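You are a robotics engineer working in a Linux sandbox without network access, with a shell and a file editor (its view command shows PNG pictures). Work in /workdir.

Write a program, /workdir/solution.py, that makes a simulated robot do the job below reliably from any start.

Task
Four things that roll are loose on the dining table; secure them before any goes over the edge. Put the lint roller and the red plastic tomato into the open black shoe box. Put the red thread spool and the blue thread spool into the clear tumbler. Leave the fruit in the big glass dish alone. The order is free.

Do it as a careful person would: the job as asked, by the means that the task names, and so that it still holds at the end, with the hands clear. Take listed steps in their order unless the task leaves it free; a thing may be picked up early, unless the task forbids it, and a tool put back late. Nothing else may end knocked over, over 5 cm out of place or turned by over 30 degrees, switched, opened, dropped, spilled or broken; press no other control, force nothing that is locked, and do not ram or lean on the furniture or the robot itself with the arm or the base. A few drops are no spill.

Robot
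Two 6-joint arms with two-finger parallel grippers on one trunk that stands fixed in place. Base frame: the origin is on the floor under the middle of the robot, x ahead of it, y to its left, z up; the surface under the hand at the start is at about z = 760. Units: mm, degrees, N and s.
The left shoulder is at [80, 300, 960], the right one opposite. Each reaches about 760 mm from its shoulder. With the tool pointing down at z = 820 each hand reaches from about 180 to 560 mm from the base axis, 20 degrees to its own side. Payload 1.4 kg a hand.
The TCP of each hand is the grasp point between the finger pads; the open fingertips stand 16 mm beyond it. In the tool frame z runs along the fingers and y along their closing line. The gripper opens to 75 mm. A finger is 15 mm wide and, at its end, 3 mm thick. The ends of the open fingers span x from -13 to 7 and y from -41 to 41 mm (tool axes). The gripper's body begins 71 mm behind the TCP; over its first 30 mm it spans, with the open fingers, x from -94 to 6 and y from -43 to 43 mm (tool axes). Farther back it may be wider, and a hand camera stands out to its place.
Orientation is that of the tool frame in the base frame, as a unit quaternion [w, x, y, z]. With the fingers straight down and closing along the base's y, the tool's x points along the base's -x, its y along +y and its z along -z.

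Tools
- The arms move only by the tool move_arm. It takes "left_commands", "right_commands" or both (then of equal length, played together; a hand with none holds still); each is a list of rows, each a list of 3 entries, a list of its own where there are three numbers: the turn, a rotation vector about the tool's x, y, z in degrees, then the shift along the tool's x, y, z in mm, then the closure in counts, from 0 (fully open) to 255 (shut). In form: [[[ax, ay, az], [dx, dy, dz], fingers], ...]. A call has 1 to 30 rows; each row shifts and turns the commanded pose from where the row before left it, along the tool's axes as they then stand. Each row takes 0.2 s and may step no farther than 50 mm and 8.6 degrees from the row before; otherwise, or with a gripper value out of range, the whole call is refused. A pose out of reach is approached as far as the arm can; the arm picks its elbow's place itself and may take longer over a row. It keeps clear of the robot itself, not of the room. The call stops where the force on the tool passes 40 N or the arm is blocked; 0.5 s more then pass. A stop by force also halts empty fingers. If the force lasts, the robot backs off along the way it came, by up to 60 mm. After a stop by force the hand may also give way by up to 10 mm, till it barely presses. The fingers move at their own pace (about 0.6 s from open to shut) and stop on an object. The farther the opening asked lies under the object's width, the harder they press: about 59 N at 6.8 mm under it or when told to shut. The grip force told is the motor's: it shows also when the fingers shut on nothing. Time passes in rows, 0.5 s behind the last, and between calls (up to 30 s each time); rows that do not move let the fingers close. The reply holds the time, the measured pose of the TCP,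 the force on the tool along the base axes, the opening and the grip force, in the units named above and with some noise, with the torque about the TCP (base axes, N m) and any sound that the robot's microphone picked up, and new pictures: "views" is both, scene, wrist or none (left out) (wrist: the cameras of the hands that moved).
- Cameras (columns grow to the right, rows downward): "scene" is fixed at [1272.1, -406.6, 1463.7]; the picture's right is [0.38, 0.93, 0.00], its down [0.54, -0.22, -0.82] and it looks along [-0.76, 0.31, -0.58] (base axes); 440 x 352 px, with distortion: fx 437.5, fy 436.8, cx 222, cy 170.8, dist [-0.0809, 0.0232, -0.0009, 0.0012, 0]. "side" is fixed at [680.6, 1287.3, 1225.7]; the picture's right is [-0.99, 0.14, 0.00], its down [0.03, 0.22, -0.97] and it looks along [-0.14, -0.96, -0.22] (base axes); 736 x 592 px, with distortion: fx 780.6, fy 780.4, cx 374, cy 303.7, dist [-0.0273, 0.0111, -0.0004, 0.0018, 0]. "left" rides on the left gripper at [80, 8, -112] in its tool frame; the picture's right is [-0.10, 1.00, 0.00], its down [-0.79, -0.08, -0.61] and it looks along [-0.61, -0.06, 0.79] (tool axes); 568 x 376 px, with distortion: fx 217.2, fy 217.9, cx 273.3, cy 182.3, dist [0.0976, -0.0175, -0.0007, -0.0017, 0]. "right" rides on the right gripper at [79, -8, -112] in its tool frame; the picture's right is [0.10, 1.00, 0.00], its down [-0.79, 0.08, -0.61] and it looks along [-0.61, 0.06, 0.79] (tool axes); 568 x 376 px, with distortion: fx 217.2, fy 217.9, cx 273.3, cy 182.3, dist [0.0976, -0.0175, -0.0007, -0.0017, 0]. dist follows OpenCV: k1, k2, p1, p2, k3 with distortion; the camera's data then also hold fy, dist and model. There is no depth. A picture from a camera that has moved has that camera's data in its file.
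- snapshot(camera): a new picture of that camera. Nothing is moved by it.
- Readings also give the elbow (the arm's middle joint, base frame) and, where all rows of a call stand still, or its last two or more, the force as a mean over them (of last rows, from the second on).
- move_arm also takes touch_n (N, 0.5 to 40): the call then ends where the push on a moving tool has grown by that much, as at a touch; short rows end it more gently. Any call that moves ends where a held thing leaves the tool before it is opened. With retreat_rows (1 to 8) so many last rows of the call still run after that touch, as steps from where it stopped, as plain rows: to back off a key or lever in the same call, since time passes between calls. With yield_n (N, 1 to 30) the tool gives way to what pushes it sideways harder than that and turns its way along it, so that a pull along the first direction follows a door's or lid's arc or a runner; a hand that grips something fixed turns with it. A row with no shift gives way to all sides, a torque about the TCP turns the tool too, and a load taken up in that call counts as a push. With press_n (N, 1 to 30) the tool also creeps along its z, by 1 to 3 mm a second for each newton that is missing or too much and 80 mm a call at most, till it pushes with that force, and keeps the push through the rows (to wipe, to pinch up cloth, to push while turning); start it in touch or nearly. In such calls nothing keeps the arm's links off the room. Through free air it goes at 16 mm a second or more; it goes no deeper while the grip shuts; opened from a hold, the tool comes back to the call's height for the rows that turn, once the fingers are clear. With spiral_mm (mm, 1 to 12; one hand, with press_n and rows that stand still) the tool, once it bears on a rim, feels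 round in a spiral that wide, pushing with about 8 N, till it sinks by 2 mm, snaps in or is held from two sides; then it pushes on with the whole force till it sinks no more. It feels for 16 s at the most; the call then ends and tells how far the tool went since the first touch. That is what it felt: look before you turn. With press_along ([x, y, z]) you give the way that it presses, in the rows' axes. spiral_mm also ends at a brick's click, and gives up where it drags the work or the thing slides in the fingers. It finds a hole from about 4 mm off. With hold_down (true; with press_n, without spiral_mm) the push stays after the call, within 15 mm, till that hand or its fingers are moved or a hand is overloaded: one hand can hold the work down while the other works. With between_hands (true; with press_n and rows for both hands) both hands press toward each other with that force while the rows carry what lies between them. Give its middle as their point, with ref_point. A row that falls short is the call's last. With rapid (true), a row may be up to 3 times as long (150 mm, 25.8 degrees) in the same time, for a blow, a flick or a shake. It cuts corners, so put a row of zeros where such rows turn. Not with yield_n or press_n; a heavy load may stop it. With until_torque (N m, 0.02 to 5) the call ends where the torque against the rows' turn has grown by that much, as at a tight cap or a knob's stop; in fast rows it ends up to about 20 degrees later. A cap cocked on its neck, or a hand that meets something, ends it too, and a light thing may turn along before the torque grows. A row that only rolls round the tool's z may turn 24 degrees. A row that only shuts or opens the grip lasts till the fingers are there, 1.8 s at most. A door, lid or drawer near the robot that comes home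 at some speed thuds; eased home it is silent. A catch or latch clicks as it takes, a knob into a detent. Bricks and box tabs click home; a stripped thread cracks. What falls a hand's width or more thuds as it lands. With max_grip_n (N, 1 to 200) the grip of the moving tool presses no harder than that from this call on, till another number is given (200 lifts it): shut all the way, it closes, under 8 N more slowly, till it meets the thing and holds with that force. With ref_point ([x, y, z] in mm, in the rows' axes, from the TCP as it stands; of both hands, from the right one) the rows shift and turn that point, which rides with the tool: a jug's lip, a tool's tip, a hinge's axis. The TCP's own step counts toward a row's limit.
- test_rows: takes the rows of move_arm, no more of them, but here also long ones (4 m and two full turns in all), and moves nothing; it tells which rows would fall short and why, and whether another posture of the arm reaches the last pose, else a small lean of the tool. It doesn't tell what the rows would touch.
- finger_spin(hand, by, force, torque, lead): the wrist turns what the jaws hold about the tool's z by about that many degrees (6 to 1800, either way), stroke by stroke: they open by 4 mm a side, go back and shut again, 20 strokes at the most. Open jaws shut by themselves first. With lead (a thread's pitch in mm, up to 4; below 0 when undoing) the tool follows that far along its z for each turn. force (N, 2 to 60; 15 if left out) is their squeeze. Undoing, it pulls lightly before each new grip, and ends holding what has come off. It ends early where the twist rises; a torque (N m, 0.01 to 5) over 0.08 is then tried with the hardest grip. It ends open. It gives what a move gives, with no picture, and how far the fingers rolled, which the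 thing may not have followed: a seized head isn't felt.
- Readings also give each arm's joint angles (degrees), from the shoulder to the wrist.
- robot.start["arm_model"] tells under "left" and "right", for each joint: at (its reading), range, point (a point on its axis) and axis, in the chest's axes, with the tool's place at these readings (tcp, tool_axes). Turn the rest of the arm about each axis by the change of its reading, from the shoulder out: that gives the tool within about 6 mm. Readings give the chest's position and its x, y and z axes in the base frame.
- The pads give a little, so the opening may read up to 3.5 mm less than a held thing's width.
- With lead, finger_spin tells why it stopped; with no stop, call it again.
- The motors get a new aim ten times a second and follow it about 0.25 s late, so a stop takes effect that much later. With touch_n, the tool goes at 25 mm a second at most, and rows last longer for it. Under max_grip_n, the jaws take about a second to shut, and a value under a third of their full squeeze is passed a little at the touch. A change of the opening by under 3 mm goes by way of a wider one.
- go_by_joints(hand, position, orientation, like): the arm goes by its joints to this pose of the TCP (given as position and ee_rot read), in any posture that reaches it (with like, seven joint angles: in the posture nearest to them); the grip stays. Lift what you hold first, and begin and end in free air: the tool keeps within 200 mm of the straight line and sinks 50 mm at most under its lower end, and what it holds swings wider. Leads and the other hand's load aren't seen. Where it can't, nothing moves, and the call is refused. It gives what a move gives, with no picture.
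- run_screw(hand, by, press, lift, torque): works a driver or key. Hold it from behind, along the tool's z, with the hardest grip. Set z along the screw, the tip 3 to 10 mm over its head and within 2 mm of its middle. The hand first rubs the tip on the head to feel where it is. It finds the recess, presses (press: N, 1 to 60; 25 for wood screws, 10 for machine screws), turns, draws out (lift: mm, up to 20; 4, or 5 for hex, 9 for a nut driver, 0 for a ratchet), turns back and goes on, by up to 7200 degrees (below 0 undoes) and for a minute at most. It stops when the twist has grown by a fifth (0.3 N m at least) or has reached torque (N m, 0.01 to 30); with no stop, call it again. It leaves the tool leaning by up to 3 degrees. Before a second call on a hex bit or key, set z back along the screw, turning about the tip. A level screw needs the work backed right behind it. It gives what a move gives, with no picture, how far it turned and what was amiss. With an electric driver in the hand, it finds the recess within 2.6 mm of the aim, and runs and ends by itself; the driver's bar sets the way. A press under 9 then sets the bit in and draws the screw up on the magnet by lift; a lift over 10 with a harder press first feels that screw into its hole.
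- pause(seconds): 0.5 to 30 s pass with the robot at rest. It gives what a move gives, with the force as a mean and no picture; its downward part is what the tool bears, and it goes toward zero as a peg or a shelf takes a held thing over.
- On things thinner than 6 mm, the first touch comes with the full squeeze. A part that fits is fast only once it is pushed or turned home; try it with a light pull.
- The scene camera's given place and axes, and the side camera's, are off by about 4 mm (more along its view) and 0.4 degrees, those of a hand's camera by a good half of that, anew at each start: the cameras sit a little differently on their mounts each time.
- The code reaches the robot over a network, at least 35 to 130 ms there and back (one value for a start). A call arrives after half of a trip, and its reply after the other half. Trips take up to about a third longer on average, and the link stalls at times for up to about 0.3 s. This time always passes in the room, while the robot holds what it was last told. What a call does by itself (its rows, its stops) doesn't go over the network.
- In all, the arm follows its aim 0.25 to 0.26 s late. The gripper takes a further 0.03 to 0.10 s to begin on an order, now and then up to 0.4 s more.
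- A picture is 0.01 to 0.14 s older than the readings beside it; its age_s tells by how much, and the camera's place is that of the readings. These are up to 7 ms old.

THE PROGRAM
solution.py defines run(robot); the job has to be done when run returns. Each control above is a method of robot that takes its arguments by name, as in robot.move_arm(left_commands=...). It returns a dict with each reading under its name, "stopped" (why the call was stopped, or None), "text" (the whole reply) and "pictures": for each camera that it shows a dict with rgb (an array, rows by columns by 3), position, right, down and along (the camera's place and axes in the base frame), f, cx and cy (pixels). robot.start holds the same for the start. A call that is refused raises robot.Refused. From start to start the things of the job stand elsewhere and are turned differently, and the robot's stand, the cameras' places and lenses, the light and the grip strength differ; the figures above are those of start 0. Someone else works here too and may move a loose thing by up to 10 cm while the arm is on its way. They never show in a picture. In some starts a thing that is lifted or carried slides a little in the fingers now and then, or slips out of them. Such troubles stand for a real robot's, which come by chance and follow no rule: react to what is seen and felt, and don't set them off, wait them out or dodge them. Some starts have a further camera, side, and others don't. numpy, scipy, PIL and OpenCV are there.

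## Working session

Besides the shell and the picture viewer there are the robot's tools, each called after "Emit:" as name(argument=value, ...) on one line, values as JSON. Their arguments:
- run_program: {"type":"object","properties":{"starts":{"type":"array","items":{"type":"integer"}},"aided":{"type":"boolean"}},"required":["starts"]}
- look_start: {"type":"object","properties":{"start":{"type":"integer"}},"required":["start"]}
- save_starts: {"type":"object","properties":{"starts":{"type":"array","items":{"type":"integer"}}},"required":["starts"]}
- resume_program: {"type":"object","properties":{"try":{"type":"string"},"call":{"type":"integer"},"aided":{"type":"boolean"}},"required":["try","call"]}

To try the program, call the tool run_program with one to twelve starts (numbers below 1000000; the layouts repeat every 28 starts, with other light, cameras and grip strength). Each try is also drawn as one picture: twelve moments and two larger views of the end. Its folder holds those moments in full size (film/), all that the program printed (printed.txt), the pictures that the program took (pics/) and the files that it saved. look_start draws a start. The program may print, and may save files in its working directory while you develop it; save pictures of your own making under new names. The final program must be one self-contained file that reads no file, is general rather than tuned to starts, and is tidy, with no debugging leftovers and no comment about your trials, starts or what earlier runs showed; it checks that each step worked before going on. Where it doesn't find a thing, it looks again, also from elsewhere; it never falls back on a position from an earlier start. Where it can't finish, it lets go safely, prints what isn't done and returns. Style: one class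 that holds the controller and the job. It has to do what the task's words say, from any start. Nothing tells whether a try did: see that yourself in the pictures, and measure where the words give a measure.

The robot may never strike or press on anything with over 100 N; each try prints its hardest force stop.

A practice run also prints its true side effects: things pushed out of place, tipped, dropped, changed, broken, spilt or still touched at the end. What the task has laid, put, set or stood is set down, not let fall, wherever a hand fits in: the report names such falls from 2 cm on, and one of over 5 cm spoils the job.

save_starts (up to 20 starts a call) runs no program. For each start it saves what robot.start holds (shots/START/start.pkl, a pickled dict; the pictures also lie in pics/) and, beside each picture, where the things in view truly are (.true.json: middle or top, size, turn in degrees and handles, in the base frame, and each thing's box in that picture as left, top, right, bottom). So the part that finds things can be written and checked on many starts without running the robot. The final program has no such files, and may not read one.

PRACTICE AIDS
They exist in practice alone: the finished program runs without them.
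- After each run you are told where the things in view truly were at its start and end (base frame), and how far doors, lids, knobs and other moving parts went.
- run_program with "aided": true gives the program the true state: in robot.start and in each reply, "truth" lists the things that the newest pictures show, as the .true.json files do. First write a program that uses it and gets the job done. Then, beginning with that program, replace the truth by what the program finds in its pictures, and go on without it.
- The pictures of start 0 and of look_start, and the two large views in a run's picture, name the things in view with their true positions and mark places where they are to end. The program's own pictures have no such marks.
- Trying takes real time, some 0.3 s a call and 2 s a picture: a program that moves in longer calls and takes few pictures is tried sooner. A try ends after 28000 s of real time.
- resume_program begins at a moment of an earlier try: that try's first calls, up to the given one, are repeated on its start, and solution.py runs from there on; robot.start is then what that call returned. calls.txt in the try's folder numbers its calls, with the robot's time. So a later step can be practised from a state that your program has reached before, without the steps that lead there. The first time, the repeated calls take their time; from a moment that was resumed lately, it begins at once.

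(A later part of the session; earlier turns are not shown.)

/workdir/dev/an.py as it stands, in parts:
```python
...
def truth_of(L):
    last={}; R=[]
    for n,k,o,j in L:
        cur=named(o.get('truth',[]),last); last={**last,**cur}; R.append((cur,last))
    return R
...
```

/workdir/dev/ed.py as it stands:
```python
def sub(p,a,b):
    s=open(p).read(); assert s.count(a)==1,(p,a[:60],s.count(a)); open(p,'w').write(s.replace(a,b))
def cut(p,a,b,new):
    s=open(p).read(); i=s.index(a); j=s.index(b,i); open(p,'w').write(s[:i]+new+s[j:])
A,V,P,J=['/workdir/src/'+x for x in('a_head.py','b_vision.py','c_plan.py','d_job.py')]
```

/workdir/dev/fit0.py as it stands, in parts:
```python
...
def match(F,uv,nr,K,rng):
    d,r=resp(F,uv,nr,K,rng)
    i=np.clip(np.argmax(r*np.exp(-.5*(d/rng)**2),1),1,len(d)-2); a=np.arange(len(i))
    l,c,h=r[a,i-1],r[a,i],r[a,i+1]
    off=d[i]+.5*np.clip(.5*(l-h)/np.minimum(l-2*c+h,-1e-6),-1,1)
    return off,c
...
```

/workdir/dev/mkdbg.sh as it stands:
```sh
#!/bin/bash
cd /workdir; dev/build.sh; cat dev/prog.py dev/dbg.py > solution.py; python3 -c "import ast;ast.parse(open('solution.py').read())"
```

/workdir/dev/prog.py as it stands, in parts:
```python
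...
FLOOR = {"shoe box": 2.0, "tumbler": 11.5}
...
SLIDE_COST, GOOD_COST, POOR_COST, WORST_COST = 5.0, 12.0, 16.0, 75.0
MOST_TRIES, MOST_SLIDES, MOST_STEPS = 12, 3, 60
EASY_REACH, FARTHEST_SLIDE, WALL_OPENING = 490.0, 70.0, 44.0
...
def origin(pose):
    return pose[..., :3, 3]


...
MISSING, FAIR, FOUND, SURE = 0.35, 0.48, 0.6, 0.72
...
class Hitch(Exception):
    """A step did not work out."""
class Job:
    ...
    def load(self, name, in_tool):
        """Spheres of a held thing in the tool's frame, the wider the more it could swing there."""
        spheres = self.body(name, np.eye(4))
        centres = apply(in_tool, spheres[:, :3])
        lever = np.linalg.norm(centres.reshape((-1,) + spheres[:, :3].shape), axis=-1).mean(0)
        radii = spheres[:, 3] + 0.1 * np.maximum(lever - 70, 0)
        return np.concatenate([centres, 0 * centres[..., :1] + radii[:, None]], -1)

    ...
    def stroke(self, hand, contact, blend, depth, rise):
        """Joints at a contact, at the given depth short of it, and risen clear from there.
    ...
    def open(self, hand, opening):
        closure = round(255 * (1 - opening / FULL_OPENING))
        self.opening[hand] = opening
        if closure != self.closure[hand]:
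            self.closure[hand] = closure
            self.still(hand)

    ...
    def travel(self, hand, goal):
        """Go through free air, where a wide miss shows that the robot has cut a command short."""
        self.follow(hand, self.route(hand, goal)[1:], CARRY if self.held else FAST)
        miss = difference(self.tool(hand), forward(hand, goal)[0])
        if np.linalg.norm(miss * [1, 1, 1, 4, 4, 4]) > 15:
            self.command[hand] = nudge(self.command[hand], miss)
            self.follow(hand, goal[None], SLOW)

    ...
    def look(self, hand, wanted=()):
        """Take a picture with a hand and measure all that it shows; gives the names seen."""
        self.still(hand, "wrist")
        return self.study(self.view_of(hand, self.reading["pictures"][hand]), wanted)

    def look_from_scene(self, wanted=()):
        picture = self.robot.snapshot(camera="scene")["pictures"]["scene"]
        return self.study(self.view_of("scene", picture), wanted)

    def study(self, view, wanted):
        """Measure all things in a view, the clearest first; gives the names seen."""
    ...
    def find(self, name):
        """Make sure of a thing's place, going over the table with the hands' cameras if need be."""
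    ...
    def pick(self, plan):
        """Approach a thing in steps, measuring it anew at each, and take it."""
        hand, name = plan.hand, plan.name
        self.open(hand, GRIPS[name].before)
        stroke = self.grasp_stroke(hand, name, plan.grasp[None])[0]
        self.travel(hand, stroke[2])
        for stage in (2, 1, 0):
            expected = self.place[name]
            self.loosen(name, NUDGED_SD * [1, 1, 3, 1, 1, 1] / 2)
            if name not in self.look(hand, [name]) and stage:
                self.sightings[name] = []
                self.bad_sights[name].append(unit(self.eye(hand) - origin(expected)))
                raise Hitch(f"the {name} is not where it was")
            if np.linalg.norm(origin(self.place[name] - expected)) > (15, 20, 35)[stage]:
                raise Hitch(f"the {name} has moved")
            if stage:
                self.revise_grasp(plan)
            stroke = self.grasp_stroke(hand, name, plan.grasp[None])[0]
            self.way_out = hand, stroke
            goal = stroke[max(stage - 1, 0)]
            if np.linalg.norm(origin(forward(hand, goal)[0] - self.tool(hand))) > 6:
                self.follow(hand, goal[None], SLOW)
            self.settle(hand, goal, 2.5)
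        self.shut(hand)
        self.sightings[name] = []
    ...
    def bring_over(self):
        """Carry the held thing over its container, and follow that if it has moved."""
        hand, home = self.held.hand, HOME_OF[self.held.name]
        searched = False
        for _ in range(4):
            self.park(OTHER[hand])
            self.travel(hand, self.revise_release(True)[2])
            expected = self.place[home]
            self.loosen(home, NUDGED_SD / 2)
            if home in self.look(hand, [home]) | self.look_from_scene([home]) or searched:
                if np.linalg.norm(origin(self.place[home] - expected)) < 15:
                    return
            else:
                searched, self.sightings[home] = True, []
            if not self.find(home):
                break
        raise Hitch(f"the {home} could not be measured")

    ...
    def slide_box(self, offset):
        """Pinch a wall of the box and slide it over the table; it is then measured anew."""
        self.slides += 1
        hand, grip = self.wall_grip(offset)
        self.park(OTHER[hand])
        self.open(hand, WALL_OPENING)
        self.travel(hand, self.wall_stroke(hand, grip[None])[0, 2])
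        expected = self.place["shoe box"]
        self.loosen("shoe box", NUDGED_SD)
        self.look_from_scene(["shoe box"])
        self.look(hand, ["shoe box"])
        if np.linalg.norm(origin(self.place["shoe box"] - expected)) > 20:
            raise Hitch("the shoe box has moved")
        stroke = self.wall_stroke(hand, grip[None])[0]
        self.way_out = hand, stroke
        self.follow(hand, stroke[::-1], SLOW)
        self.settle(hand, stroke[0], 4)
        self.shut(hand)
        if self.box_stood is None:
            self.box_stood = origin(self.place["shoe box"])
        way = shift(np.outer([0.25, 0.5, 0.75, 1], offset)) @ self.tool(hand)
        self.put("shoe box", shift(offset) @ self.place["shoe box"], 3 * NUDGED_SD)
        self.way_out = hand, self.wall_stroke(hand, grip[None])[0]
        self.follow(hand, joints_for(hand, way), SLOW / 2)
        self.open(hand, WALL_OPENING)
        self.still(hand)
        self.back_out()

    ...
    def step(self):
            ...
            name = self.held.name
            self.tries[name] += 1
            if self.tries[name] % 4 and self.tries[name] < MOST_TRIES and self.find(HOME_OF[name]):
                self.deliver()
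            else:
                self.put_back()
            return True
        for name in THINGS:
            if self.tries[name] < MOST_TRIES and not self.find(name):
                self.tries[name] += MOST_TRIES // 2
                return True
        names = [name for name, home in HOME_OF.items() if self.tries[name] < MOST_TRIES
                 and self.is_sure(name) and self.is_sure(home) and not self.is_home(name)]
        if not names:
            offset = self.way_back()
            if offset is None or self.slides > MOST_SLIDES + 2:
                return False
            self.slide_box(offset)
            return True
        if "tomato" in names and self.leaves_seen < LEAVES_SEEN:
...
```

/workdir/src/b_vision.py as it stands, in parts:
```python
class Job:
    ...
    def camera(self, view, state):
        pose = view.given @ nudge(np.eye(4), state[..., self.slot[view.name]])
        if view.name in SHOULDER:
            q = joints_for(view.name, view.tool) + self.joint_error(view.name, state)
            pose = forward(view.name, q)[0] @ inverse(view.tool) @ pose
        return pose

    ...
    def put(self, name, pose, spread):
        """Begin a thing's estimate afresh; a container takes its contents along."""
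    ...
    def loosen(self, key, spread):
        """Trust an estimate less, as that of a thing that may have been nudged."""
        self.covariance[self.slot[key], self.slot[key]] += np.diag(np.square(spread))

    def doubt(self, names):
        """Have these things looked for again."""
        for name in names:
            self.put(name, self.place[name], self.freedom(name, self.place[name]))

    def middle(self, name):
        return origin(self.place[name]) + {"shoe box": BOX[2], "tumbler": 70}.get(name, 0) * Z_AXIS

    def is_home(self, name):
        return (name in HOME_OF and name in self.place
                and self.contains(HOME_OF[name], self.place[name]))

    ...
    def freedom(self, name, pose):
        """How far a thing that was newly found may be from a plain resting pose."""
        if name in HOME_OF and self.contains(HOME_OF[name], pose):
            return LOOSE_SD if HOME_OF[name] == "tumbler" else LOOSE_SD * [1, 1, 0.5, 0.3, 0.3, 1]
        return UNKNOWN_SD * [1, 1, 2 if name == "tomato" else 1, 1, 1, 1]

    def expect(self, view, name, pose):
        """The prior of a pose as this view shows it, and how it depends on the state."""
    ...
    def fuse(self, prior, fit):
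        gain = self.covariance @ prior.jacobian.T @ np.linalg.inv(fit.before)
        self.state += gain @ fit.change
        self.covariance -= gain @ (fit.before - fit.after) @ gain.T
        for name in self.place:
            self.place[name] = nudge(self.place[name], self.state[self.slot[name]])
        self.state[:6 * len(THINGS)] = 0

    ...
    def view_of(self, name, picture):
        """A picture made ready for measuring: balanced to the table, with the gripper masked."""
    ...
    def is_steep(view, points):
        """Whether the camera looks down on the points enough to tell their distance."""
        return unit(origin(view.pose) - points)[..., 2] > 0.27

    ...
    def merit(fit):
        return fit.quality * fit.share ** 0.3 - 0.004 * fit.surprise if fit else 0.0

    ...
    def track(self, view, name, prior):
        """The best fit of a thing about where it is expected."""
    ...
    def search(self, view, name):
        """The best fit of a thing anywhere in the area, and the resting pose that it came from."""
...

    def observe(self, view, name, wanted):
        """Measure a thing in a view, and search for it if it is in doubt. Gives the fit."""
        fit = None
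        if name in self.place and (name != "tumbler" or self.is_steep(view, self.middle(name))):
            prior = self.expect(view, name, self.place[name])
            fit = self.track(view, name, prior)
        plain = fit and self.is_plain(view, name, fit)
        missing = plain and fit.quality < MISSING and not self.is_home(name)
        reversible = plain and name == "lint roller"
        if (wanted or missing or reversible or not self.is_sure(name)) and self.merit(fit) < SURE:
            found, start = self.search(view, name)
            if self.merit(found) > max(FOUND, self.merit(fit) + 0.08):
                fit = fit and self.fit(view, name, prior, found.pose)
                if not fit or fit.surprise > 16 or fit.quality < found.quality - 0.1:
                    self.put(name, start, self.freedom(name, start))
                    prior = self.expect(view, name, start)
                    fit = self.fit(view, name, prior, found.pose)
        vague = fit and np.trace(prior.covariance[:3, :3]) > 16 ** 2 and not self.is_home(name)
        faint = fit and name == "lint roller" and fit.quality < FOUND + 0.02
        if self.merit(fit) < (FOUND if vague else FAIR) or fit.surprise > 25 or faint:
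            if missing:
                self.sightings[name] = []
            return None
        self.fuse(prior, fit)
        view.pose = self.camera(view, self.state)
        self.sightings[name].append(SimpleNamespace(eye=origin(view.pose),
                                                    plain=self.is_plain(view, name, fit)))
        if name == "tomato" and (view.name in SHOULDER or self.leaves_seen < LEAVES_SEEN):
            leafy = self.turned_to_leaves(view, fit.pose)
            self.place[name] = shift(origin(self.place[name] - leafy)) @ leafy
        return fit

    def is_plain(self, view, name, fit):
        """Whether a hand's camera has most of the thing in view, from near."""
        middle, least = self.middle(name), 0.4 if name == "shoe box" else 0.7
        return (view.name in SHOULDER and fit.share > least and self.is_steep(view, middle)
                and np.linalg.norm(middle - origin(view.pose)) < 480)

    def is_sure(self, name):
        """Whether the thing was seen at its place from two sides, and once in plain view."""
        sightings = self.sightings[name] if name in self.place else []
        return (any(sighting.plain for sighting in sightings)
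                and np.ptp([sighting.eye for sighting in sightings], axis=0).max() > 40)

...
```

Emit:
run_program(starts=[66,54,94,82,87,95,101,102,110,122], aided=true)

```text
start 66: the program ran to its end; ended at 360 s after 159 calls; force stops 0; side effects: none; picture: runs/013_start66/film.png
truly, at the start (base frame, mm): thread spool middle [497.0, -231.0, 781.0], turned 73.0 degrees; tumbler middle [597.0, -253.0, 806.0], turned 103.0 degrees; thread spool middle [590.0, -410.0, 781.0], turned 108.0 degrees; plastic tomato middle [569.0, 293.0, 796.0], turned 91.0 degrees; shoe box middle [767.0, -37.0, 818.0], turned 18.0 degrees; lint roller middle [523.0, -42.0, 785.0], turned -76.0 degrees; roll of the lint roller middle [536.0, -91.0, 785.0], turned to 0.0 degrees (shut 0.0, open 360.0)
truly, at the end (base frame, mm): thread spool middle [588.0, -253.0, 793.0], turned -84.0 degrees; tumbler middle [597.0, -253.0, 806.0], turned 103.0 degrees; thread spool middle [612.0, -248.0, 833.0], turned 105.0 degrees; plastic tomato middle [733.0, -61.0, 800.0], turned -177.0 degrees; shoe box middle [765.0, -30.0, 818.0], turned 19.0 degrees; lint roller middle [727.0, -18.0, 789.0], turned 172.0 degrees
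truly, parts that move: roll of the lint roller turns from 0 (shut) to 360 (open) degrees: 0 at the start, 0 to 6.7 on the way, 6.7 at the end
slid [-25.3  16.1   0. ]
slid [ 28.6 -19.   -0. ]
Done: all four things were seen in their containers.

start 54: the program ran to its end; ended at 213 s after 103 calls; force stops 0; side effects: none; picture: runs/013_start54/film.png
truly, at the start (base frame, mm): thread spool middle [452.0, -203.0, 781.0], turned 58.0 degrees; tumbler middle [645.0, -255.0, 806.0], turned 91.0 degrees; thread spool middle [434.0, -354.0, 781.0], turned 168.0 degrees; plastic tomato middle [511.0, 346.0, 796.0], turned -97.0 degrees; shoe box middle [682.0, -34.0, 818.0], turned -9.0 degrees; lint roller middle [447.0, 12.0, 785.0], turned 90.0 degrees; roll of the lint roller middle [447.0, 63.0, 785.0], turned to 0.0 degrees (shut 0.0, open 360.0); remote control middle [510.0, -690.0, 769.0], turned -10.0 degrees
truly, at the end (base frame, mm): thread spool middle [653.0, -249.0, 786.0], turned 62.0 degrees; tumbler middle [645.0, -255.0, 806.0], turned 91.0 degrees; thread spool middle [637.0, -264.0, 792.0], turned 61.0 degrees; plastic tomato middle [511.0, 346.0, 796.0], turned -97.0 degrees; shoe box middle [764.0, -83.0, 818.0], turned -9.0 degrees; lint roller middle [448.0, -7.0, 785.0], turned 90.0 degrees
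truly, parts that move: roll of the lint roller turns from 0 (shut) to 360 (open) degrees: 0 at the start, -1.4 to 0.2 on the way, -1.4 at the end
Hitch: the lint roller has moved
Hitch: stopped: stopped in row 5 (right hand): the held thing left the tool; the commanded pose is now the measured one
Not done: the lint roller is not known to be in the shoe box.
Not done: the tomato is not known to be in the shoe box.

start 94: the program ran to its end; ended at 338 s after 154 calls; force stops 0; side effects: lint roller was let fall 4 cm into its place; picture: runs/013_start94/film.png
truly, at the start (base frame, mm): thread spool middle [497.0, -231.0, 781.0], turned 73.0 degrees; tumbler middle [597.0, -253.0, 806.0], turned 103.0 degrees; thread spool middle [590.0, -410.0, 781.0], turned 108.0 degrees; plastic tomato middle [569.0, 293.0, 796.0], turned 91.0 degrees; shoe box middle [767.0, -37.0, 818.0], turned 18.0 degrees; lint roller middle [523.0, -42.0, 785.0], turned -76.0 degrees; roll of the lint roller middle [536.0, -91.0, 785.0], turned to 0.0 degrees (shut 0.0, open 360.0)
truly, at the end (base frame, mm): thread spool middle [587.0, -260.0, 786.0], turned -144.0 degrees; tumbler middle [597.0, -253.0, 806.0], turned 103.0 degrees; thread spool middle [605.0, -247.0, 806.0], turned 119.0 degrees; plastic tomato middle [706.0, -5.0, 786.0], turned -103.0 degrees; shoe box middle [768.0, -34.0, 818.0], turned 18.0 degrees; lint roller middle [747.0, -64.0, 789.0], turned -143.0 degrees
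truly, parts that move: roll of the lint roller turns from 0 (shut) to 360 (open) degrees: 0 at the start, 0 to 3.4 on the way, 3.3 at the end
slid [-69.9   3.1   0. ]
slid [72.1 -6.4 -0. ]
Done: all four things were seen in their containers.

start 82: the program ran to its end; ended at 246 s after 122 calls; force stops 0; side effects: none; picture: runs/013_start82/film.png
truly, at the start (base frame, mm): thread spool middle [452.0, -203.0, 781.0], turned 58.0 degrees; tumbler middle [645.0, -255.0, 806.0], turned 91.0 degrees; thread spool middle [434.0, -354.0, 781.0], turned 168.0 degrees; plastic tomato middle [511.0, 346.0, 796.0], turned -97.0 degrees; shoe box middle [682.0, -34.0, 818.0], turned -9.0 degrees; lint roller middle [447.0, 12.0, 785.0], turned 90.0 degrees; roll of the lint roller middle [447.0, 63.0, 785.0], turned to 0.0 degrees (shut 0.0, open 360.0); remote control middle [510.0, -690.0, 769.0], turned -10.0 degrees
truly, at the end (base frame, mm): thread spool middle [651.0, -248.0, 786.0], turned 65.0 degrees; tumbler middle [645.0, -255.0, 806.0], turned 92.0 degrees; thread spool middle [637.0, -263.0, 793.0], turned 111.0 degrees; plastic tomato middle [686.0, 4.0, 800.0], turned 62.0 degrees; shoe box middle [680.0, -28.0, 818.0], turned -10.0 degrees; lint roller middle [651.0, -38.0, 789.0], turned -174.0 degrees
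truly, parts that move: roll of the lint roller turns from 0 (shut) to 360 (open) degrees: 0 at the start, -3.3 to 0.1 on the way, -3.2 at the end
Done: all four things were seen in their containers.

start 87: the program ran to its end; ended at 295 s after 141 calls; force stops 0; side effects: lint roller was let fall 3 cm into its place; picture: runs/013_start87/film.png
truly, at the start (base frame, mm): thread spool middle [553.0, -27.0, 781.0], turned 87.0 degrees; tumbler middle [735.0, -166.0, 806.0], turned 22.0 degrees; thread spool middle [534.0, -310.0, 781.0], turned -155.0 degrees; plastic tomato middle [478.0, 370.0, 796.0], turned 89.0 degrees; shoe box middle [771.0, 29.0, 818.0], turned 3.0 degrees; lint roller middle [501.0, 136.0, 785.0], turned -63.0 degrees; roll of the lint roller middle [524.0, 91.0, 785.0], turned to 0.0 degrees (shut 0.0, open 360.0); remote control middle [560.0, -640.0, 769.0], turned -10.0 degrees
truly, at the end (base frame, mm): thread spool middle [735.0, -156.0, 786.0], turned 101.0 degrees; tumbler middle [735.0, -166.0, 806.0], turned 23.0 degrees; thread spool middle [733.0, -177.0, 793.0], turned 163.0 degrees; plastic tomato middle [687.0, 23.0, 814.0], turned 112.0 degrees; shoe box middle [769.0, 33.0, 818.0], turned 1.0 degrees; lint roller middle [739.0, 5.0, 789.0], turned 35.0 degrees; remote control middle [560.0, -640.0, 769.0], turned -10.0 degrees
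truly, parts that move: roll of the lint roller turns from 0 (shut) to 360 (open) degrees: 0 at the start, 0 to 12.7 on the way, 7.8 at the end
Hitch: the red spool has moved
Done: all four things were seen in their containers.

start 95: the program ran to its end; ended at 278 s after 139 calls; force stops 0; side effects: none; picture: runs/013_start95/film.png
truly, at the start (base frame, mm): thread spool middle [493.0, -61.0, 781.0], turned 8.0 degrees; tumbler middle [660.0, -158.0, 806.0], turned 152.0 degrees; thread spool middle [526.0, -126.0, 781.0], turned 19.0 degrees; plastic tomato middle [428.0, 383.0, 796.0], turned -151.0 degrees; shoe box middle [755.0, 141.0, 818.0], turned -126.0 degrees; lint roller middle [542.0, 158.0, 785.0], turned -88.0 degrees; roll of the lint roller middle [544.0, 107.0, 785.0], turned to 0.0 degrees (shut 0.0, open 360.0); remote control middle [510.0, -640.0, 769.0], turned -10.0 degrees
truly, at the end (base frame, mm): thread spool middle [661.0, -155.0, 786.0], turned -105.0 degrees; tumbler middle [660.0, -158.0, 806.0], turned 152.0 degrees; thread spool middle [656.0, -175.0, 793.0], turned -29.0 degrees; plastic tomato middle [716.0, 76.0, 800.0], turned 126.0 degrees; shoe box middle [750.0, 135.0, 818.0], turned -125.0 degrees; lint roller middle [779.0, 111.0, 789.0], turned 81.0 degrees; remote control middle [510.0, -640.0, 769.0], turned -10.0 degrees
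truly, parts that move: roll of the lint roller turns from 0 (shut) to 360 (open) degrees: 0 at the start, -0.2 to 7.8 on the way, 7.8 at the end
Done: all four things were seen in their containers.

start 101: the program ran to its end; ended at 329 s after 151 calls; force stops 0; side effects: plastic tomato was let fall 3 cm into its place; picture: runs/013_start101/film.png
truly, at the start (base frame, mm): thread spool middle [554.0, -248.0, 781.0], turned -141.0 degrees; tumbler middle [522.0, -375.0, 806.0], turned 176.0 degrees; thread spool middle [502.0, -203.0, 781.0], turned 101.0 degrees; plastic tomato middle [596.0, 249.0, 796.0], turned -54.0 degrees; shoe box middle [712.0, -31.0, 818.0], turned -110.0 degrees; lint roller middle [460.0, -16.0, 785.0], turned 90.0 degrees; roll of the lint roller middle [460.0, 35.0, 785.0], turned to 0.0 degrees (shut 0.0, open 360.0)
truly, at the end (base frame, mm): thread spool middle [517.0, -368.0, 786.0], turned 136.0 degrees; tumbler middle [522.0, -375.0, 806.0], turned 176.0 degrees; thread spool middle [510.0, -364.0, 817.0], turned -33.0 degrees; plastic tomato middle [694.0, 54.0, 798.0], turned -32.0 degrees; shoe box middle [708.0, -28.0, 818.0], turned -109.0 degrees; lint roller middle [728.0, -38.0, 789.0], turned 64.0 degrees
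truly, parts that move: roll of the lint roller turns from 0 (shut) to 360 (open) degrees: 0 at the start, -20.9 to 0 on the way, -13.1 at the end
slid [-69.9   2.9   0. ]
slid [70.5 -3.  -0. ]
Done: all four things were seen in their containers.

start 102: the program ran to its end; ended at 269 s after 124 calls; force stops 0; side effects: none; picture: runs/013_start102/film.png
truly, at the start (base frame, mm): thread spool middle [574.0, -117.0, 781.0], turned -129.0 degrees; tumbler middle [579.0, -340.0, 806.0], turned 80.0 degrees; thread spool middle [511.0, -104.0, 781.0], turned -150.0 degrees; plastic tomato middle [521.0, 379.0, 796.0], turned -169.0 degrees; shoe box middle [757.0, 41.0, 818.0], turned -11.0 degrees; lint roller middle [537.0, 71.0, 785.0], turned -95.0 degrees; roll of the lint roller middle [533.0, 20.0, 785.0], turned to 0.0 degrees (shut 0.0, open 360.0); remote control middle [560.0, -690.0, 769.0], turned -10.0 degrees
truly, at the end (base frame, mm): thread spool middle [586.0, -356.0, 793.0], turned 164.0 degrees; tumbler middle [579.0, -340.0, 806.0], turned 80.0 degrees; thread spool middle [593.0, -329.0, 793.0], turned 155.0 degrees; plastic tomato middle [742.0, 85.0, 800.0], turned -22.0 degrees; shoe box middle [755.0, 52.0, 818.0], turned -13.0 degrees; lint roller middle [725.0, 41.0, 789.0], turned -161.0 degrees
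truly, parts that move: roll of the lint roller turns from 0 (shut) to 360 (open) degrees: 0 at the start, -4.5 to 0 on the way, -4.5 at the end
Done: all four things were seen in their containers.

start 110: the program ran to its end; ended at 243 s after 126 calls; force stops 0; side effects: none; picture: runs/013_start110/film.png
truly, at the start (base frame, mm): thread spool middle [452.0, -203.0, 781.0], turned 58.0 degrees; tumbler middle [645.0, -255.0, 806.0], turned 91.0 degrees; thread spool middle [434.0, -354.0, 781.0], turned 168.0 degrees; plastic tomato middle [511.0, 346.0, 796.0], turned -97.0 degrees; shoe box middle [682.0, -34.0, 818.0], turned -9.0 degrees; lint roller middle [447.0, 12.0, 785.0], turned 90.0 degrees; roll of the lint roller middle [447.0, 63.0, 785.0], turned to 0.0 degrees (shut 0.0, open 360.0); remote control middle [510.0, -690.0, 769.0], turned -10.0 degrees
truly, at the end (base frame, mm): thread spool middle [651.0, -261.0, 786.0], turned 88.0 degrees; tumbler middle [645.0, -255.0, 806.0], turned 92.0 degrees; thread spool middle [652.0, -249.0, 797.0], turned -109.0 degrees; plastic tomato middle [677.0, 34.0, 807.0], turned -139.0 degrees; shoe box middle [682.0, -31.0, 818.0], turned -9.0 degrees; lint roller middle [655.0, -43.0, 789.0], turned -176.0 degrees
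truly, parts that move: roll of the lint roller turns from 0 (shut) to 360 (open) degrees: 0 at the start, -2.4 to 0 on the way, -2.4 at the end
Done: all four things were seen in their containers.

start 122: the program ran to its end; ended at 330 s after 145 calls; force stops 0; side effects: lint roller was let fall 2 cm into its place; picture: runs/013_start122/film.png
truly, at the start (base frame, mm): thread spool middle [497.0, -231.0, 781.0], turned 73.0 degrees; tumbler middle [597.0, -253.0, 806.0], turned 103.0 degrees; thread spool middle [590.0, -410.0, 781.0], turned 108.0 degrees; plastic tomato middle [569.0, 293.0, 796.0], turned 91.0 degrees; shoe box middle [767.0, -37.0, 818.0], turned 18.0 degrees; lint roller middle [523.0, -42.0, 785.0], turned -76.0 degrees; roll of the lint roller middle [536.0, -91.0, 785.0], turned to 0.0 degrees (shut 0.0, open 360.0)
truly, at the end (base frame, mm): thread spool middle [601.0, -245.0, 786.0], turned 64.0 degrees; tumbler middle [597.0, -253.0, 806.0], turned 103.0 degrees; thread spool middle [596.0, -270.0, 793.0], turned -166.0 degrees; plastic tomato middle [740.0, -76.0, 800.0], turned 179.0 degrees; shoe box middle [769.0, -36.0, 818.0], turned 19.0 degrees; lint roller middle [732.0, -28.0, 789.0], turned 170.0 degrees
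truly, parts that move: roll of the lint roller turns from 0 (shut) to 360 (open) degrees: 0 at the start, 0 to 6 on the way, 5.5 at the end
slid [-25.3  16.1   0. ]
slid [ 26.5 -15.9  -0. ]
Done: all four things were seen in their containers.
```

```bash
cd /workdir/dev; OMP_NUM_THREADS=1 python3 an.py 013_start54 | cut -c1-150; grep -n "shoe box\|HITCH\|choose\|viewpoint" ../runs/013_start54/events.txt | cut -c1-150 | awk -F'[][]' '$2>=60' | head -80
```

```text
== 013_start54
[21] pick red spool err [-0.2  0.4 -0.2  0.6  1.3 -1.7] 2.4s
[28] release red  r at [ 640.4 -257.6  849.2] tilt 48
[29]  red spool moved [28..29] [ -1.  -3. -64.] to [ 640. -261.  786.] yaw 57.0
[30]  red spool moved [29..30] [6. 9. 0.] to [ 646. -252.  786.] yaw 57.0
[51] pick blue spool err [-0.2  0.2  0.   1.1  1.4 -1.6] 4.8s
[58] release blue r at [ 641.6 -256.3  852.3] tilt 51
[59]  red spool moved [58..59] [7. 3. 0.] to [ 653. -249.  786.] yaw 62.0
[59]  blue spool moved [58..59] [ -4. -12. -62.] to [ 637. -264.  792.] yaw 61.0
[67]  shoe box moved [66..67] [ 82. -49.   0.] to [764. -83. 818.] yaw -9.0
[67]  !! shoe box est [678.9 -33.1 758.2] true [764. -83. 818.]
[74] pick HITCH the lint roller has moved
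[75]  !! lint roller est [442.3 -17.6 783.5] true [447.  12. 785.]
[95] STOP stopped in row 5 (right hand): the held thing left the tool; the commanded pose is now the measured 
[95] aim HITCH stopped: stopped in row 5 (right hand): the held thing left the tool; the commanded pose is now
[95] follow HITCH stopped: stopped in row 5 (right hand): the held thing left the tool; the commanded pose is 
[95] pick HITCH stopped: stopped in row 5 (right hand): the held thing left the tool; the commanded pose is no
185:[62] observe right shoe box w0 q0.82 sh0.31 su1 ch[-1.2  1.1 -0.6] at[679.  -33.  758.3] 0.1s
189:[63] observe scene shoe box w0 q0.85 sh1.00 su0 ch[-0.6 -1.6 -1.7] at[679.1 -33.  758.3] 0.1s
194:[63] viewpoint left [ 634.8 -263.8  791.1] [ -22.   49.   43.   65.  -36. -105.] c7.4 0.0s
195:[63] viewpoint right [ 634.8 -263.8  791.1] [ -0.  43.  46.  70.  -2. 104.] c1.0 0.0s
205:[65] choose lint roller right 2 [0. 0. 0.] 10.3s
221:[74] pick HITCH the lint roller has moved
227:[76] viewpoint left [442.3 -17.7 783.5] [-11.  28.  86.  61. -26. -48.] c1.1 0.0s
228:[76] viewpoint right [442.3 -17.7 783.5] [ 32.  19.  87.  56.  15. -78.] c0.4 0.0s
236:[78] choose lint roller right 4 [0. 0. 0.] 10.8s
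258:[95] aim HITCH stopped: stopped in row 5 (right hand): the held thing left the tool; the commanded pose is now the measured one
259:[95] follow HITCH stopped: stopped in row 5 (right hand): the held thing left the tool; the commanded pose is now the measured one
260:[95] pick HITCH stopped: stopped in row 5 (right hand): the held thing left the tool; the commanded pose is now the measured one
266:[98] viewpoint left [444.4 -14.9 785. ] [-12.  17.  85.  66. -25. -44.] c0.8 0.0s
267:[98] viewpoint right [444.4 -14.9 785. ] [ 28.  13.  83.  63.  14. -78.] c0.4 0.0s
272:[100] viewpoint left [436.3  -7.8 785.4] [-20.  23.  86.  54. -19. -42.] c0.9 0.0s
273:[100] viewpoint right [436.3  -7.8 785.4] [ 46.  25.  78.  60.  -4. -20.] c0.6 0.0s
```

```bash
cd /workdir/dev; awk -F'[][]' '$2>=64' ../runs/013_start54/events.txt | cut -c1-160; cat show.py; ls ../runs/013_start54; tail -5 ../runs/013_start54/printed.txt
```

```text
[64] follow right [ 603.8 -266.2 1000.9] miss [1.7 0.6 4.2] F[9.0, 0.1, 3.5] w35.6 0.0s
[65] observe right tumbler w0 q0.95 sh1.00 su0 ch[ 0.2 -0.4  0.7] at[ 641.1 -254.   759.7] 0.0s
[65] observe right blue spool w1 q0.90 sh0.97 su1 ch[-0.7 -0.9 -3.7] at[ 634.2 -263.7  791.1] 0.0s
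[65] observe right red spool w0 q0.83 sh0.73 su2 ch[-1.2  0.5 -3.6] at[ 649.3 -248.   784.4] 0.0s
[65] plan left lint roller 3.2 [-148.   33.    0.    2.    8.   -1.    2.] [  7.  24. -30.  20.  14.   8.  32.  14.   7.  -9.] 3.1s
[65] plan right lint roller 2.5 [129.  49.  -4.  -3.   1.  12.  -0.] [ 10.  55.  13. -10.  -5.   2.  54.  13.   4.   5.] 3.4s
[65] plan left tomato 7.6 [-74.  -9.  13.   1.  -6.  47.  -1.] [  1.  41.   1.  72. -32.   9.  38.  34.   6.  21.] 3.6s
[65] plan right tomato inf 0.3s
[65] choose lint roller right 2 [0. 0. 0.] 10.3s
[66] route right 25 0.3s
[67] follow right [430.2 -15.1 864.9] miss [-1.7 -0.9 -1.5] F[0.2, 0.0, -1.4] w74.6 0.0s
[68] observe right lint roller w1 q0.82 sh0.79 su1 ch[-1.   0.3  0.6] at[443.3  11.7 786.4] 0.0s
[68] observe right tomato w0 q0.67 sh0.62 su1 ch[-0.6  8.9  1.1] at[526.8 337.3 790.7] 0.4s
[68] revise_grasp [129.  48.  -3.  -3.   3.  12.  -0.] 0.6s
[69] follow right [439.5  -5.4 815.5] miss [-2.1 -0.4 -2.2] F[-4.1, -2.0, 1.5] w74.6 0.0s
[70] aim [443.4  -3.4 818.3] 0.0s
[70] settle [ 1.8  1.6  0.5  0.1 -0.3  0. ] 0.0s
[71] observe right lint roller w1 q0.82 sh0.91 su1 ch[ 0.1 -1.6 -0.8] at[443.9  10.6 786.1] 0.1s
[71] observe right tomato w0 q0.56 sh0.59 su0 ch[ 1.   5.4 -0.6] at[526.9 337.3 790.6] 0.3s
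[71] revise_grasp [129.  48.  -3.  -3.   3.  12.   0.] 0.6s
[72] follow right [441.5  25.7 782.9] miss [-2.4 -0.4 -3. ] F[-3.7, -3.6, 1.1] w74.6 0.0s
[73] aim [444.7  27.6 786.2] 0.0s
[73] settle [ 0.8  1.5  0.4  0.1  0.  -0.1] 0.0s
[74] observe right lint roller w1 q0.77 sh0.76 su3 ch[-2.7  0.2 -4.1] at[442.3 -17.6 783.5] 0.3s
[74] pick HITCH the lint roller has moved
[75] follow right [431.9 -15.3 862. ] miss [-0.9 -1.9 -5.6] F[1.7, 2.2, -1.7] w74.6 0.0s
[76] observe scene tomato w0 q0.92 sh1.00 su0 ch[9.  0.7 9. ] at[526.8 337.4 791.1] 0.0s
[76] observe scene tumbler w0 q0.72 sh1.00 su0 ch[ 0.1 -0.9 -1.5] at[ 641.4 -254.4  759.9] 0.0s
[76] observe scene blue spool w0 q0.65 sh0.70 su0 ch[-3.9 -4.  -1.1] at[ 634.2 -264.2  791.4] 0.1s
[76] observe scene lint roller w1 none 1.4s
[76] viewpoint left [442.3 -17.7 783.5] [-11.  28.  86.  61. -26. -48.] c1.1 0.0s
[76] viewpoint right [442.3 -17.7 783.5] [ 32.  19.  87.  56.  15. -78.] c0.4 0.0s
[76] route right 13 0.0s
[77] follow right [417.7 -77.  957.6] miss [-1.4 -0.8 -0.8] F[4.6, 1.7, -0.6] w74.6 0.0s
[78] observe right lint roller w1 q0.87 sh1.00 su22 ch[ 0.8 29.7  4.1] at[442.3 -13.5 783.6] 0.1s
[78] plan left lint roller 4.2 [-74.  28.  -0.   2.  14.  31.  12.] [ 16.  20. -32.  19.  13.   9.  33.  23.  18.   9.] 3.4s
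[78] plan right lint roller 3.7 [74. 45. -1. -2.  9. 18. -3.] [ -6.  55.  29. -10. -29.   6.  54.   2.   2.  -0.] 3.6s
[78] plan left tomato 5.5 [-76. -23.   8.   0.   7.   0.   5.] [-19.  43.  -4.  68.  32.  -0.  42.  -7.  15. -10.] 3.5s
[78] plan right tomato inf 0.3s
[78] choose lint roller right 4 [0. 0. 0.] 10.8s
[78] route right 13 0.0s
[79] follow right [426.2 -32.8 866.1] miss [-1.  -1.3 -4. ] F[2.1, 0.7, 1.9] w74.6 0.0s
[80] observe right lint roller w1 q0.75 sh0.77 su3 ch[-1.4  4.  -3.8] at[442.4 -11.6 783.5] 1.2s
[80] revise_grasp [74. 44. -0. -2.  8. 18. -3.] 0.6s
[81] follow right [438.5 -19.9 815.7] miss [-3.2 -1.5 -4.2] F[-0.2, 0.2, 2.0] w74.6 0.0s
[82] aim [440.6 -18.6 816.5] 0.0s
[83] aim [441.5 -17.8 817.2] 0.0s
[84] aim [442.1 -18.6 817.9] 0.0s
[84] settle [ 0.4 -0.2 -2.1  0.1 -0.1 -0. ] 0.0s
[85] observe right lint roller w1 q0.79 sh0.89 su3 ch[2.  2.6 0.1] at[443.6 -10.  783.5] 0.0s
[85] revise_grasp [74. 44. -1. -2.  8. 18. -3.] 0.6s
[86] follow right [444.3  10.1 781.6] miss [-1.1 -0.4 -1.6] F[-3.9, -2.9, 2.0] w74.6 0.0s
[86] settle [-1.1 -0.4 -1.6 -0.3  0.3  0.1] 0.0s
[87] observe right lint roller w1 q0.63 sh0.82 su2 ch[-0.4 -1.9  1.4] at[443.2 -11.2 783.7] 0.2s
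[88] aim [447.1   9.7 781.4] 0.0s
[89] aim [445.9  11.  782. ] 0.0s
[90] aim [442.5   8.8 779. ] 0.0s
[91] aim [440.8   7.4 779.1] 0.0s
[92] aim [445.4   9.  783.7] 0.0s
[92] settle [ 0.6 -0.2  0.3  0.1 -0.2 -0. ] 0.0s
[95] STOP stopped in row 5 (right hand): the held thing left the tool; the commanded pose is now the measured one 
[95] aim HITCH stopped: stopped in row 5 (right hand): the held thing left the tool; the commanded pose is now the measured one
[95] follow HITCH stopped: stopped in row 5 (right hand): the held thing left the tool; the commanded pose is now the measured one
[95] pick HITCH stopped: stopped in row 5 (right hand): the held thing left the tool; the commanded pose is now the measured one
[97] follow right [428.3 -27.8 870.3] miss [-0.1  0.8  0.7] F[7.5, 2.1, -1.7] w20.0 0.0s
[98] observe scene tomato w0 q0.91 sh1.00 su0 ch[8.  0.6 8. ] at[526.6 337.5 791.2] 0.0s
[98] observe scene tumbler w0 q0.77 sh1.00 su0 ch[-0.4 -1.1 -1.9] at[ 641.3 -254.4  759.9] 0.0s
[98] observe scene blue spool w0 q0.59 sh0.70 su0 ch[-3.4 -3.7 -2.3] at[ 634.  -264.1  791.6] 0.0s
[98] observe scene lint roller w1 none 1.4s
[98] viewpoint left [444.4 -14.9 785. ] [-12.  17.  85.  66. -25. -44.] c0.8 0.0s
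[98] viewpoint right [444.4 -14.9 785. ] [ 28.  13.  83.  63.  14. -78.] c0.4 0.0s
[98] route right 16 0.0s
[99] follow right [ 420.  -106.9 1019.9] miss [2.2 0.8 1.5] F[5.2, 1.4, 1.2] w20.0 0.0s
[100] observe right tomato w0 q0.85 sh1.00 su7 ch[ 28.2 -10.7 -26.3] at[526.9 337.6 791.1] 0.2s
[100] observe right lint roller w1 q0.85 sh0.92 su1 ch[-1.6  1.9  4.4] at[436.3  -7.8 785.4] 1.1s
[100] viewpoint left [436.3  -7.8 785.4] [-20.  23.  86.  54. -19. -42.] c0.9 0.0s
[100] viewpoint right [436.3  -7.8 785.4] [ 46.  25.  78.  60.  -4. -20.] c0.6 0.0s
[100] route right 13 0.0s
[101] follow right [365.2 -21.1 958.7] miss [-0.1 -0.9 -0.8] F[-3.9, -4.2, -2.2] w20.0 0.0s
[102] observe right lint roller w1 q0.93 sh0.79 su2 ch[ 1.6 -4.4 -2.4] at[440.7  -8.6 785.5] 0.0s
[102] observe right tomato w0 q0.81 sh0.72 su1 ch[ 8.8 14.4 -8.9] at[527.1 337.5 790.8] 0.3s
[102] route right 31 0.0s
[103] follow right [ 347.7 -341.5 1032.9] miss [-0.8 -1.   0.6] F[6.2, -0.6, 3.8] w20.0 0.0s
from rj import *
def pic(L,i,sc=1,cam=None):
    o=L[i][2]; cam=cam or list(o['pictures'])[0]; job=job_at(L,i); j2=job_at(L,min(i+1,len(L)-1)); job.place=j2.place; job.state=j2.state
    v0=job.view_of(cam,L[0][2]['pictures'][cam]) if 0 else None
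    v=job.view_of(cam,o['pictures'][cam]); it=[(n,P,(0,255,0),'') for n,P in job.place.items()]
    if j2.held and j2.held.hand==cam: it.append((j2.held.name,job.tool(cam)@j2.held.pose,(0,255,255),''))
    im=draw(job,v,it,sc)
    T=job.place.get('tomato')
    if j2.held and j2.held.name=='tomato': T=job.tool(j2.held.hand)@j2.held.pose
    if T is not None:
        for u in job.project(v,apply(T,LEAF_POINTS)): cv2.circle(im,tuple((u*sc).astype(int)),3,(255,0,255))
    return im
if __name__=='__main__':
    ims=[];lab=[]
    for a in sys.argv[2:]:
        run,idx=a.split(':'); L=pickle.load(open(glob.glob(f'/workdir/runs/{run}*')[0]+'/log.pkl','rb'))
        idx=eval(idx)
        for i in idx:
            if L[i][2].get('pictures'): ims.append(pic(L,i)); lab.append(i)
    mont(ims,3 if len(ims)>4 else 2,'m1.png',float(sys.argv[1]),lab)
calls.txt
events.txt
film
film.png
log.pkl
pics
printed.txt
solution.py
Hitch: the lint roller has moved
Hitch: stopped: stopped in row 5 (right hand): the held thing left the tool; the commanded pose is now the measured one
Not done: the lint roller is not known to be in the shoe box.
Not done: the tomato is not known to be in the shoe box.
```

```bash
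cd /workdir/dev; OMP_NUM_THREADS=1 python3 show.py 1.0 "013_start54:[71,74,78,87]"
```

```text
(no output)
```

View /workdir/dev/m1.png

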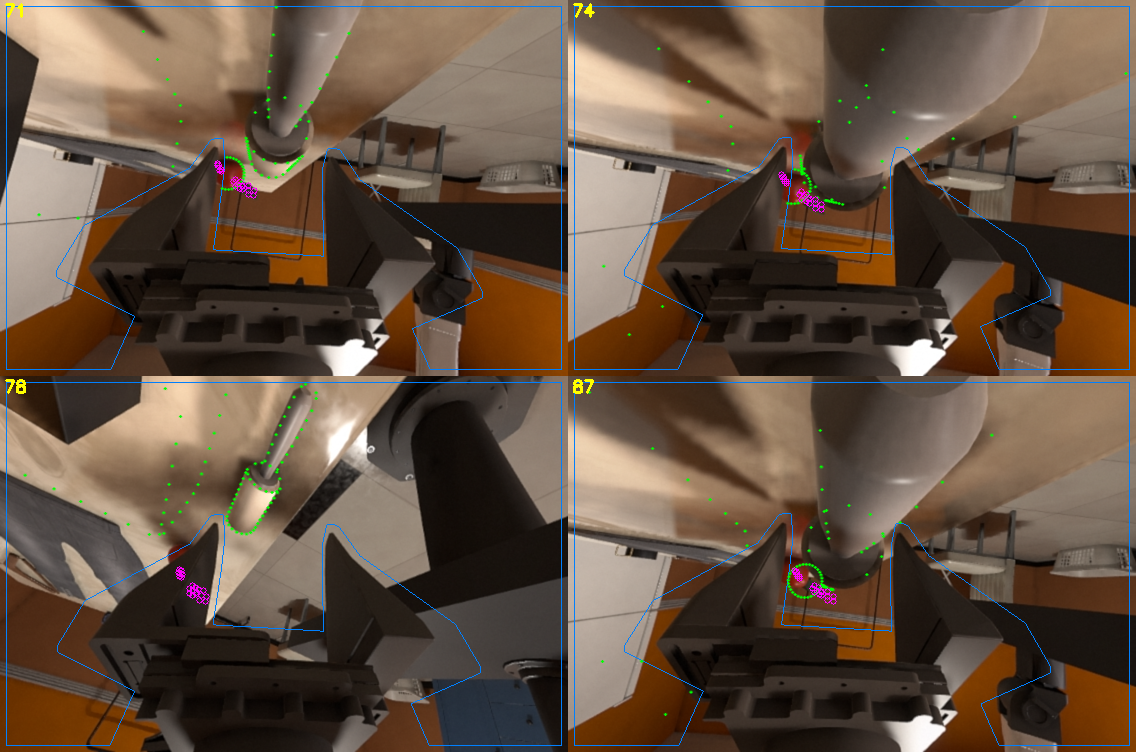

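```bash
cd /workdir/dev; cat > su.py <<'E'
from an import *
n=0
for d in [d for a in sys.argv[1:] for d in sorted(glob.glob(f'/workdir/runs/{a}*'))]:
    L=pickle.load(open(d+'/log.pkl','rb')); R=truth_of(L)
    for e in open(d+'/events.txt'):
        m=re.match(r'\[(\d+)\] observe (\w+) (.*?) w\d q([\d.]+) sh([\d.]+) su(\d+) ch\[(.*?)\] at\[(.*?)\]',e)
        if not m: continue
        n+=1
        if int(m[6])<13: continue
        i=int(m[1]); t=R[i][1].get(m[3])
        if not t: continue
        p=np.array(m[8].split(),float); c=np.array(t['centre'],float); pj=L[i][3]
        b=origin(pj['place'][m[3]]) if pj and m[3] in pj['place'] else p*np.nan
        print(d[-11:],i,m[2],m[3],m[4],m[5],m[6],np.array(m[7].split(),float).round(),'err before',(b-c)[:2].round(),'after',(p-c)[:2].round())
print(n)
E
OMP_NUM_THREADS=1 python3 su.py 011 012 013
```

```text
011_start22 78 left shoe box 0.97 0.38 13 [6. 7. 7.] err before [-6. -1.] after [-3. -3.]
011_start23 77 right blue spool 0.84 1.00 17 [-10.   4.  15.] err before [10. -3.] after [2. 1.]
011_start24 3 right tumbler 0.96 1.00 20 [-23.  21.  -3.] err before [ 4. -5.] after [-6. -2.]
011_start24 13 right tumbler 0.91 0.65 23 [ 0. 19. -2.] err before [-6. -3.] after [-7.  2.]
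011_start24 14 scene lint roller 0.80 0.46 23 [30.  5. -2.] err before [-32.  -9.] after [-21.  -9.]
011_start24 21 right tumbler 0.97 0.80 16 [-0. 14. -4.] err before [-12.  -2.] after [-14.  -0.]
011_start24 33 right shoe box 0.69 0.76 21 [-8. -6. -4.] err before [-7. -5.] after [-8. -8.]
011_start24 78 left shoe box 0.96 0.37 14 [6. 5. 6.] err before [-10.  -8.] after [ -8. -10.]
011_start25 96 scene red spool 0.61 1.00 13 [-16.  13.   8.] err before [29. -7.] after [20. -0.]
011_start25 120 left red spool 0.83 0.39 15 [-11.   3.  -8.] err before [18.  1.] after [16.  2.]
012_start59 72 right red spool 0.72 0.71 15 [ 5. -9. -1.] err before [-8.  6.] after [-4. -2.]
012_start59 99 scene lint roller 0.87 0.79 13 [ 48. -22.  -4.] err before [-58.  12.] after [-13.  -5.]
012_start66 74 right blue spool 0.88 1.00 16 [ 1. -1.  9.] err before [-3.  4.] after [-1.  2.]
012_start66 194 scene lint roller 0.80 1.00 13 [-85. -24.   4.] err before [-5. -5.] after [-89. -30.]
012_start67 81 left shoe box 0.79 0.36 14 [-3. -2.  4.] err before [-2.  1.] after [-1.  0.]
13_start101 69 scene blue spool 0.86 1.00 18 [-15.  19.   8.] err before [  9. -16.] after [ 2. -5.]
13_start122 110 left lint roller 0.88 0.68 16 [  0.  -6. -17.] err before [18.  5.] after [24.  5.]
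13_start122 111 scene lint roller 0.63 0.98 14 [-2. -3.  4.] err before [24.  5.] after [21.  6.]
013_start54 78 right lint roller 0.87 1.00 22 [ 1. 30.  4.] err before [ -5. -30.] after [ -5. -26.]
013_start66 60 left tumbler 0.97 1.00 13 [ -2. -16.  26.] err before [-2. -1.] after [-3.  0.]
013_start66 77 right blue spool 0.91 1.00 25 [16.  3. 32.] err before [-10.   1.] after [12.  6.]
013_start66 107 scene blue spool 0.66 0.61 13 [-16.  -1.  19.] err before [13.  8.] after [4. 5.]
013_start87 104 scene lint roller 0.83 0.92 25 [34. -9. -5.] err before [-36.   4.] after [-3. -3.]
5103
```

```bash
cd /workdir/dev; python3 - <<'E'
from ed import *
cut(V,'''    def observe(self, view, name, wanted):''','''        self.fuse(prior, fit)
        view.pose = self.camera(view, self.state)
        self.sightings''','''    def observe(self, view, name, wanted):
        """Measure a thing in a view, and search for it if it is in doubt. Gives the fit."""
        fit = None
        if name in self.place and (name != "tumbler" or self.is_steep(view, self.middle(name))):
            prior = self.expect(view, name, self.place[name])
            fit = self.track(view, name, prior)
        close = name in self.place and np.linalg.norm(self.middle(name) - origin(view.pose)) < 160
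        plain = fit and self.is_plain(view, name, fit)
        missing = plain and fit.quality < MISSING and not self.is_home(name)
        reversible = plain and name == "lint roller"
        doubtful = wanted or missing or reversible or not self.is_sure(name)
        if doubtful and not close and self.merit(fit) < SURE:
            found, start = self.search(view, name)
            if self.merit(found) > max(FOUND, self.merit(fit) + 0.08):
                fit = fit and self.fit(view, name, prior, found.pose)
                if not fit or fit.surprise > 16 or fit.quality < found.quality - 0.1:
                    self.put(name, start, self.freedom(name, start))
                    prior = self.expect(view, name, start)
                    fit = self.fit(view, name, prior, found.pose)
        if self.merit(fit) > SURE and fit.surprise > 12 and not close:
            self.loosen(name, np.minimum(np.abs(fit.change) / 2, self.freedom(name, fit.pose)))
            prior = self.expect(view, name, self.place[name])
            fit = self.fit(view, name, prior, fit.pose)
        vague = fit and np.trace(prior.covariance[:3, :3]) > 16 ** 2 and not self.is_home(name)
        faint = fit and name == "lint roller" and fit.quality < FOUND + 0.02
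        if self.merit(fit) < (FOUND if vague else FAIR) or fit.surprise > 25 or faint:
            if missing:
                self.sightings[name] = []
            return None
''')
sub(J,'''        return self.study(self.view_of("scene", picture), wanted)
''','''        return self.study(self.view_of("scene", picture), [*wanted, *FLOOR])
''')
sub(J,'''    def look_from_scene(self, wanted=()):
''','''    def look_from_scene(self, wanted=()):
        """The same with the fixed camera, which always looks for the containers."""
''')
sub(J,'''self.look(hand, [home]) | self.look_from_scene([home])''','''self.look(hand, [home]) | self.look_from_scene()''')
sub(J,'''        self.look_from_scene(["shoe box"])
''','''        self.look_from_scene()
''')
sub(J,'''        self.travel(hand, stroke[2])
        for stage in (2, 1, 0):
            expected = self.place[name]
''','''        self.travel(hand, stroke[2])
        expected = self.place[name]
        self.look_from_scene()
        for stage in (2, 1, 0):
''')
sub(J,'''                raise Hitch(f"the {name} has moved")
''','''                raise Hitch(f"the {name} has moved")
            expected = self.place[name]
''')
sub(J,'''            if self.tries[name] < MOST_TRIES and not self.find(name):
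                self.tries[name] += MOST_TRIES // 2
                return True
''','''            if self.tries[name] < MOST_TRIES and not self.is_sure(name):
                if not self.find(name):
                    self.tries[name] += MOST_TRIES // 2
                return True
''')
sub(A,'MOST_TRIES, MOST_SLIDES, MOST_STEPS = 12, 3, 60','MOST_TRIES, MOST_SLIDES, MOST_STEPS = 12, 3, 120')
E
./mkdbg.sh; cat rp.py
```

```text
from rj import *
import time
def replay(d,verbose=False):
    L=pickle.load(open(d+'/log.pkl','rb')); R=truth_of(L); E=open(d+'/events.txt').read().split('\n')
    if len(R[0][1])<5: return None
    W={}
    for e in E:
        m=re.match(r'\[(\d+)\] observe (\w+) (.*) w1',e)
        if m: W.setdefault(int(m[1]),[]).append(m[3])
    job=Job(Fake(L[0][2])); errs=[]
    for c in('scene','left','right'): job.study(job.view_of(c,L[0][2]['pictures'][c]),())
    def err(i):
        o={}
        for n,P in job.place.items():
            if n in R[i][1]:
                e=np.linalg.norm(origin(P)[:2]-np.array(R[i][1][n]['centre'][:2])); o[n]=abs(e-23) if n=='tomato' else e
        return o
    errs.append(err(0))
    for i,(n,k,o,j) in enumerate(L):
        if i==0: continue
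        if any(r[2]==255 for h in SHOULDER for r in k.get(h+'_commands',[])): break
        if any(np.linalg.norm(np.subtract(R[i][1][m]['centre'],R[0][1][m]['centre']))>8 for m in R[0][1]): break
        if 'left_position' in o:
            for h in SHOULDER:
                a=job.read_tool(h); old=job.reading; job.reading=o; b=job.read_tool(h); job.reading=old
                job.let_play(h,np.linalg.norm(difference(a,b)*[1,1,1,2,2,2]))
            job.reading=o
        job.opening=dict(j['opening'])
        for c,p in o.get('pictures',{}).items():
            job.study(job.view_of(c,p),W.get(i,())); errs.append(err(i))
            if verbose: print(i,c,{n[:4]:round(e) for n,e in errs[-1].items()})
    return errs
if __name__=='__main__':
    from multiprocessing import Pool
    ds=[d for d in sorted(glob.glob('/workdir/runs/*')) if any(d.split('/')[-1].startswith(a) for a in sys.argv[1:])]
    out=[];fin=[]
    for d,errs in zip(ds,Pool(2).map(replay,ds,1)):
        if not errs: continue
        bad=sum(e>15 for x in errs for e in x.values()); fin.append(np.mean(list(errs[-1].values())))
        first={n[:4]:round(e) for n,e in errs[0].items() if e>15}; last={n[:4]:round(e) for n,e in errs[-1].items() if e>12}
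        if bad>2 or last or first: print(d.split('/')[-1],'bad',bad,'first',first,'last',last)
    print(len(fin),'mean final',np.mean(fin).round(2),'max',np.max(fin).round(1))
```

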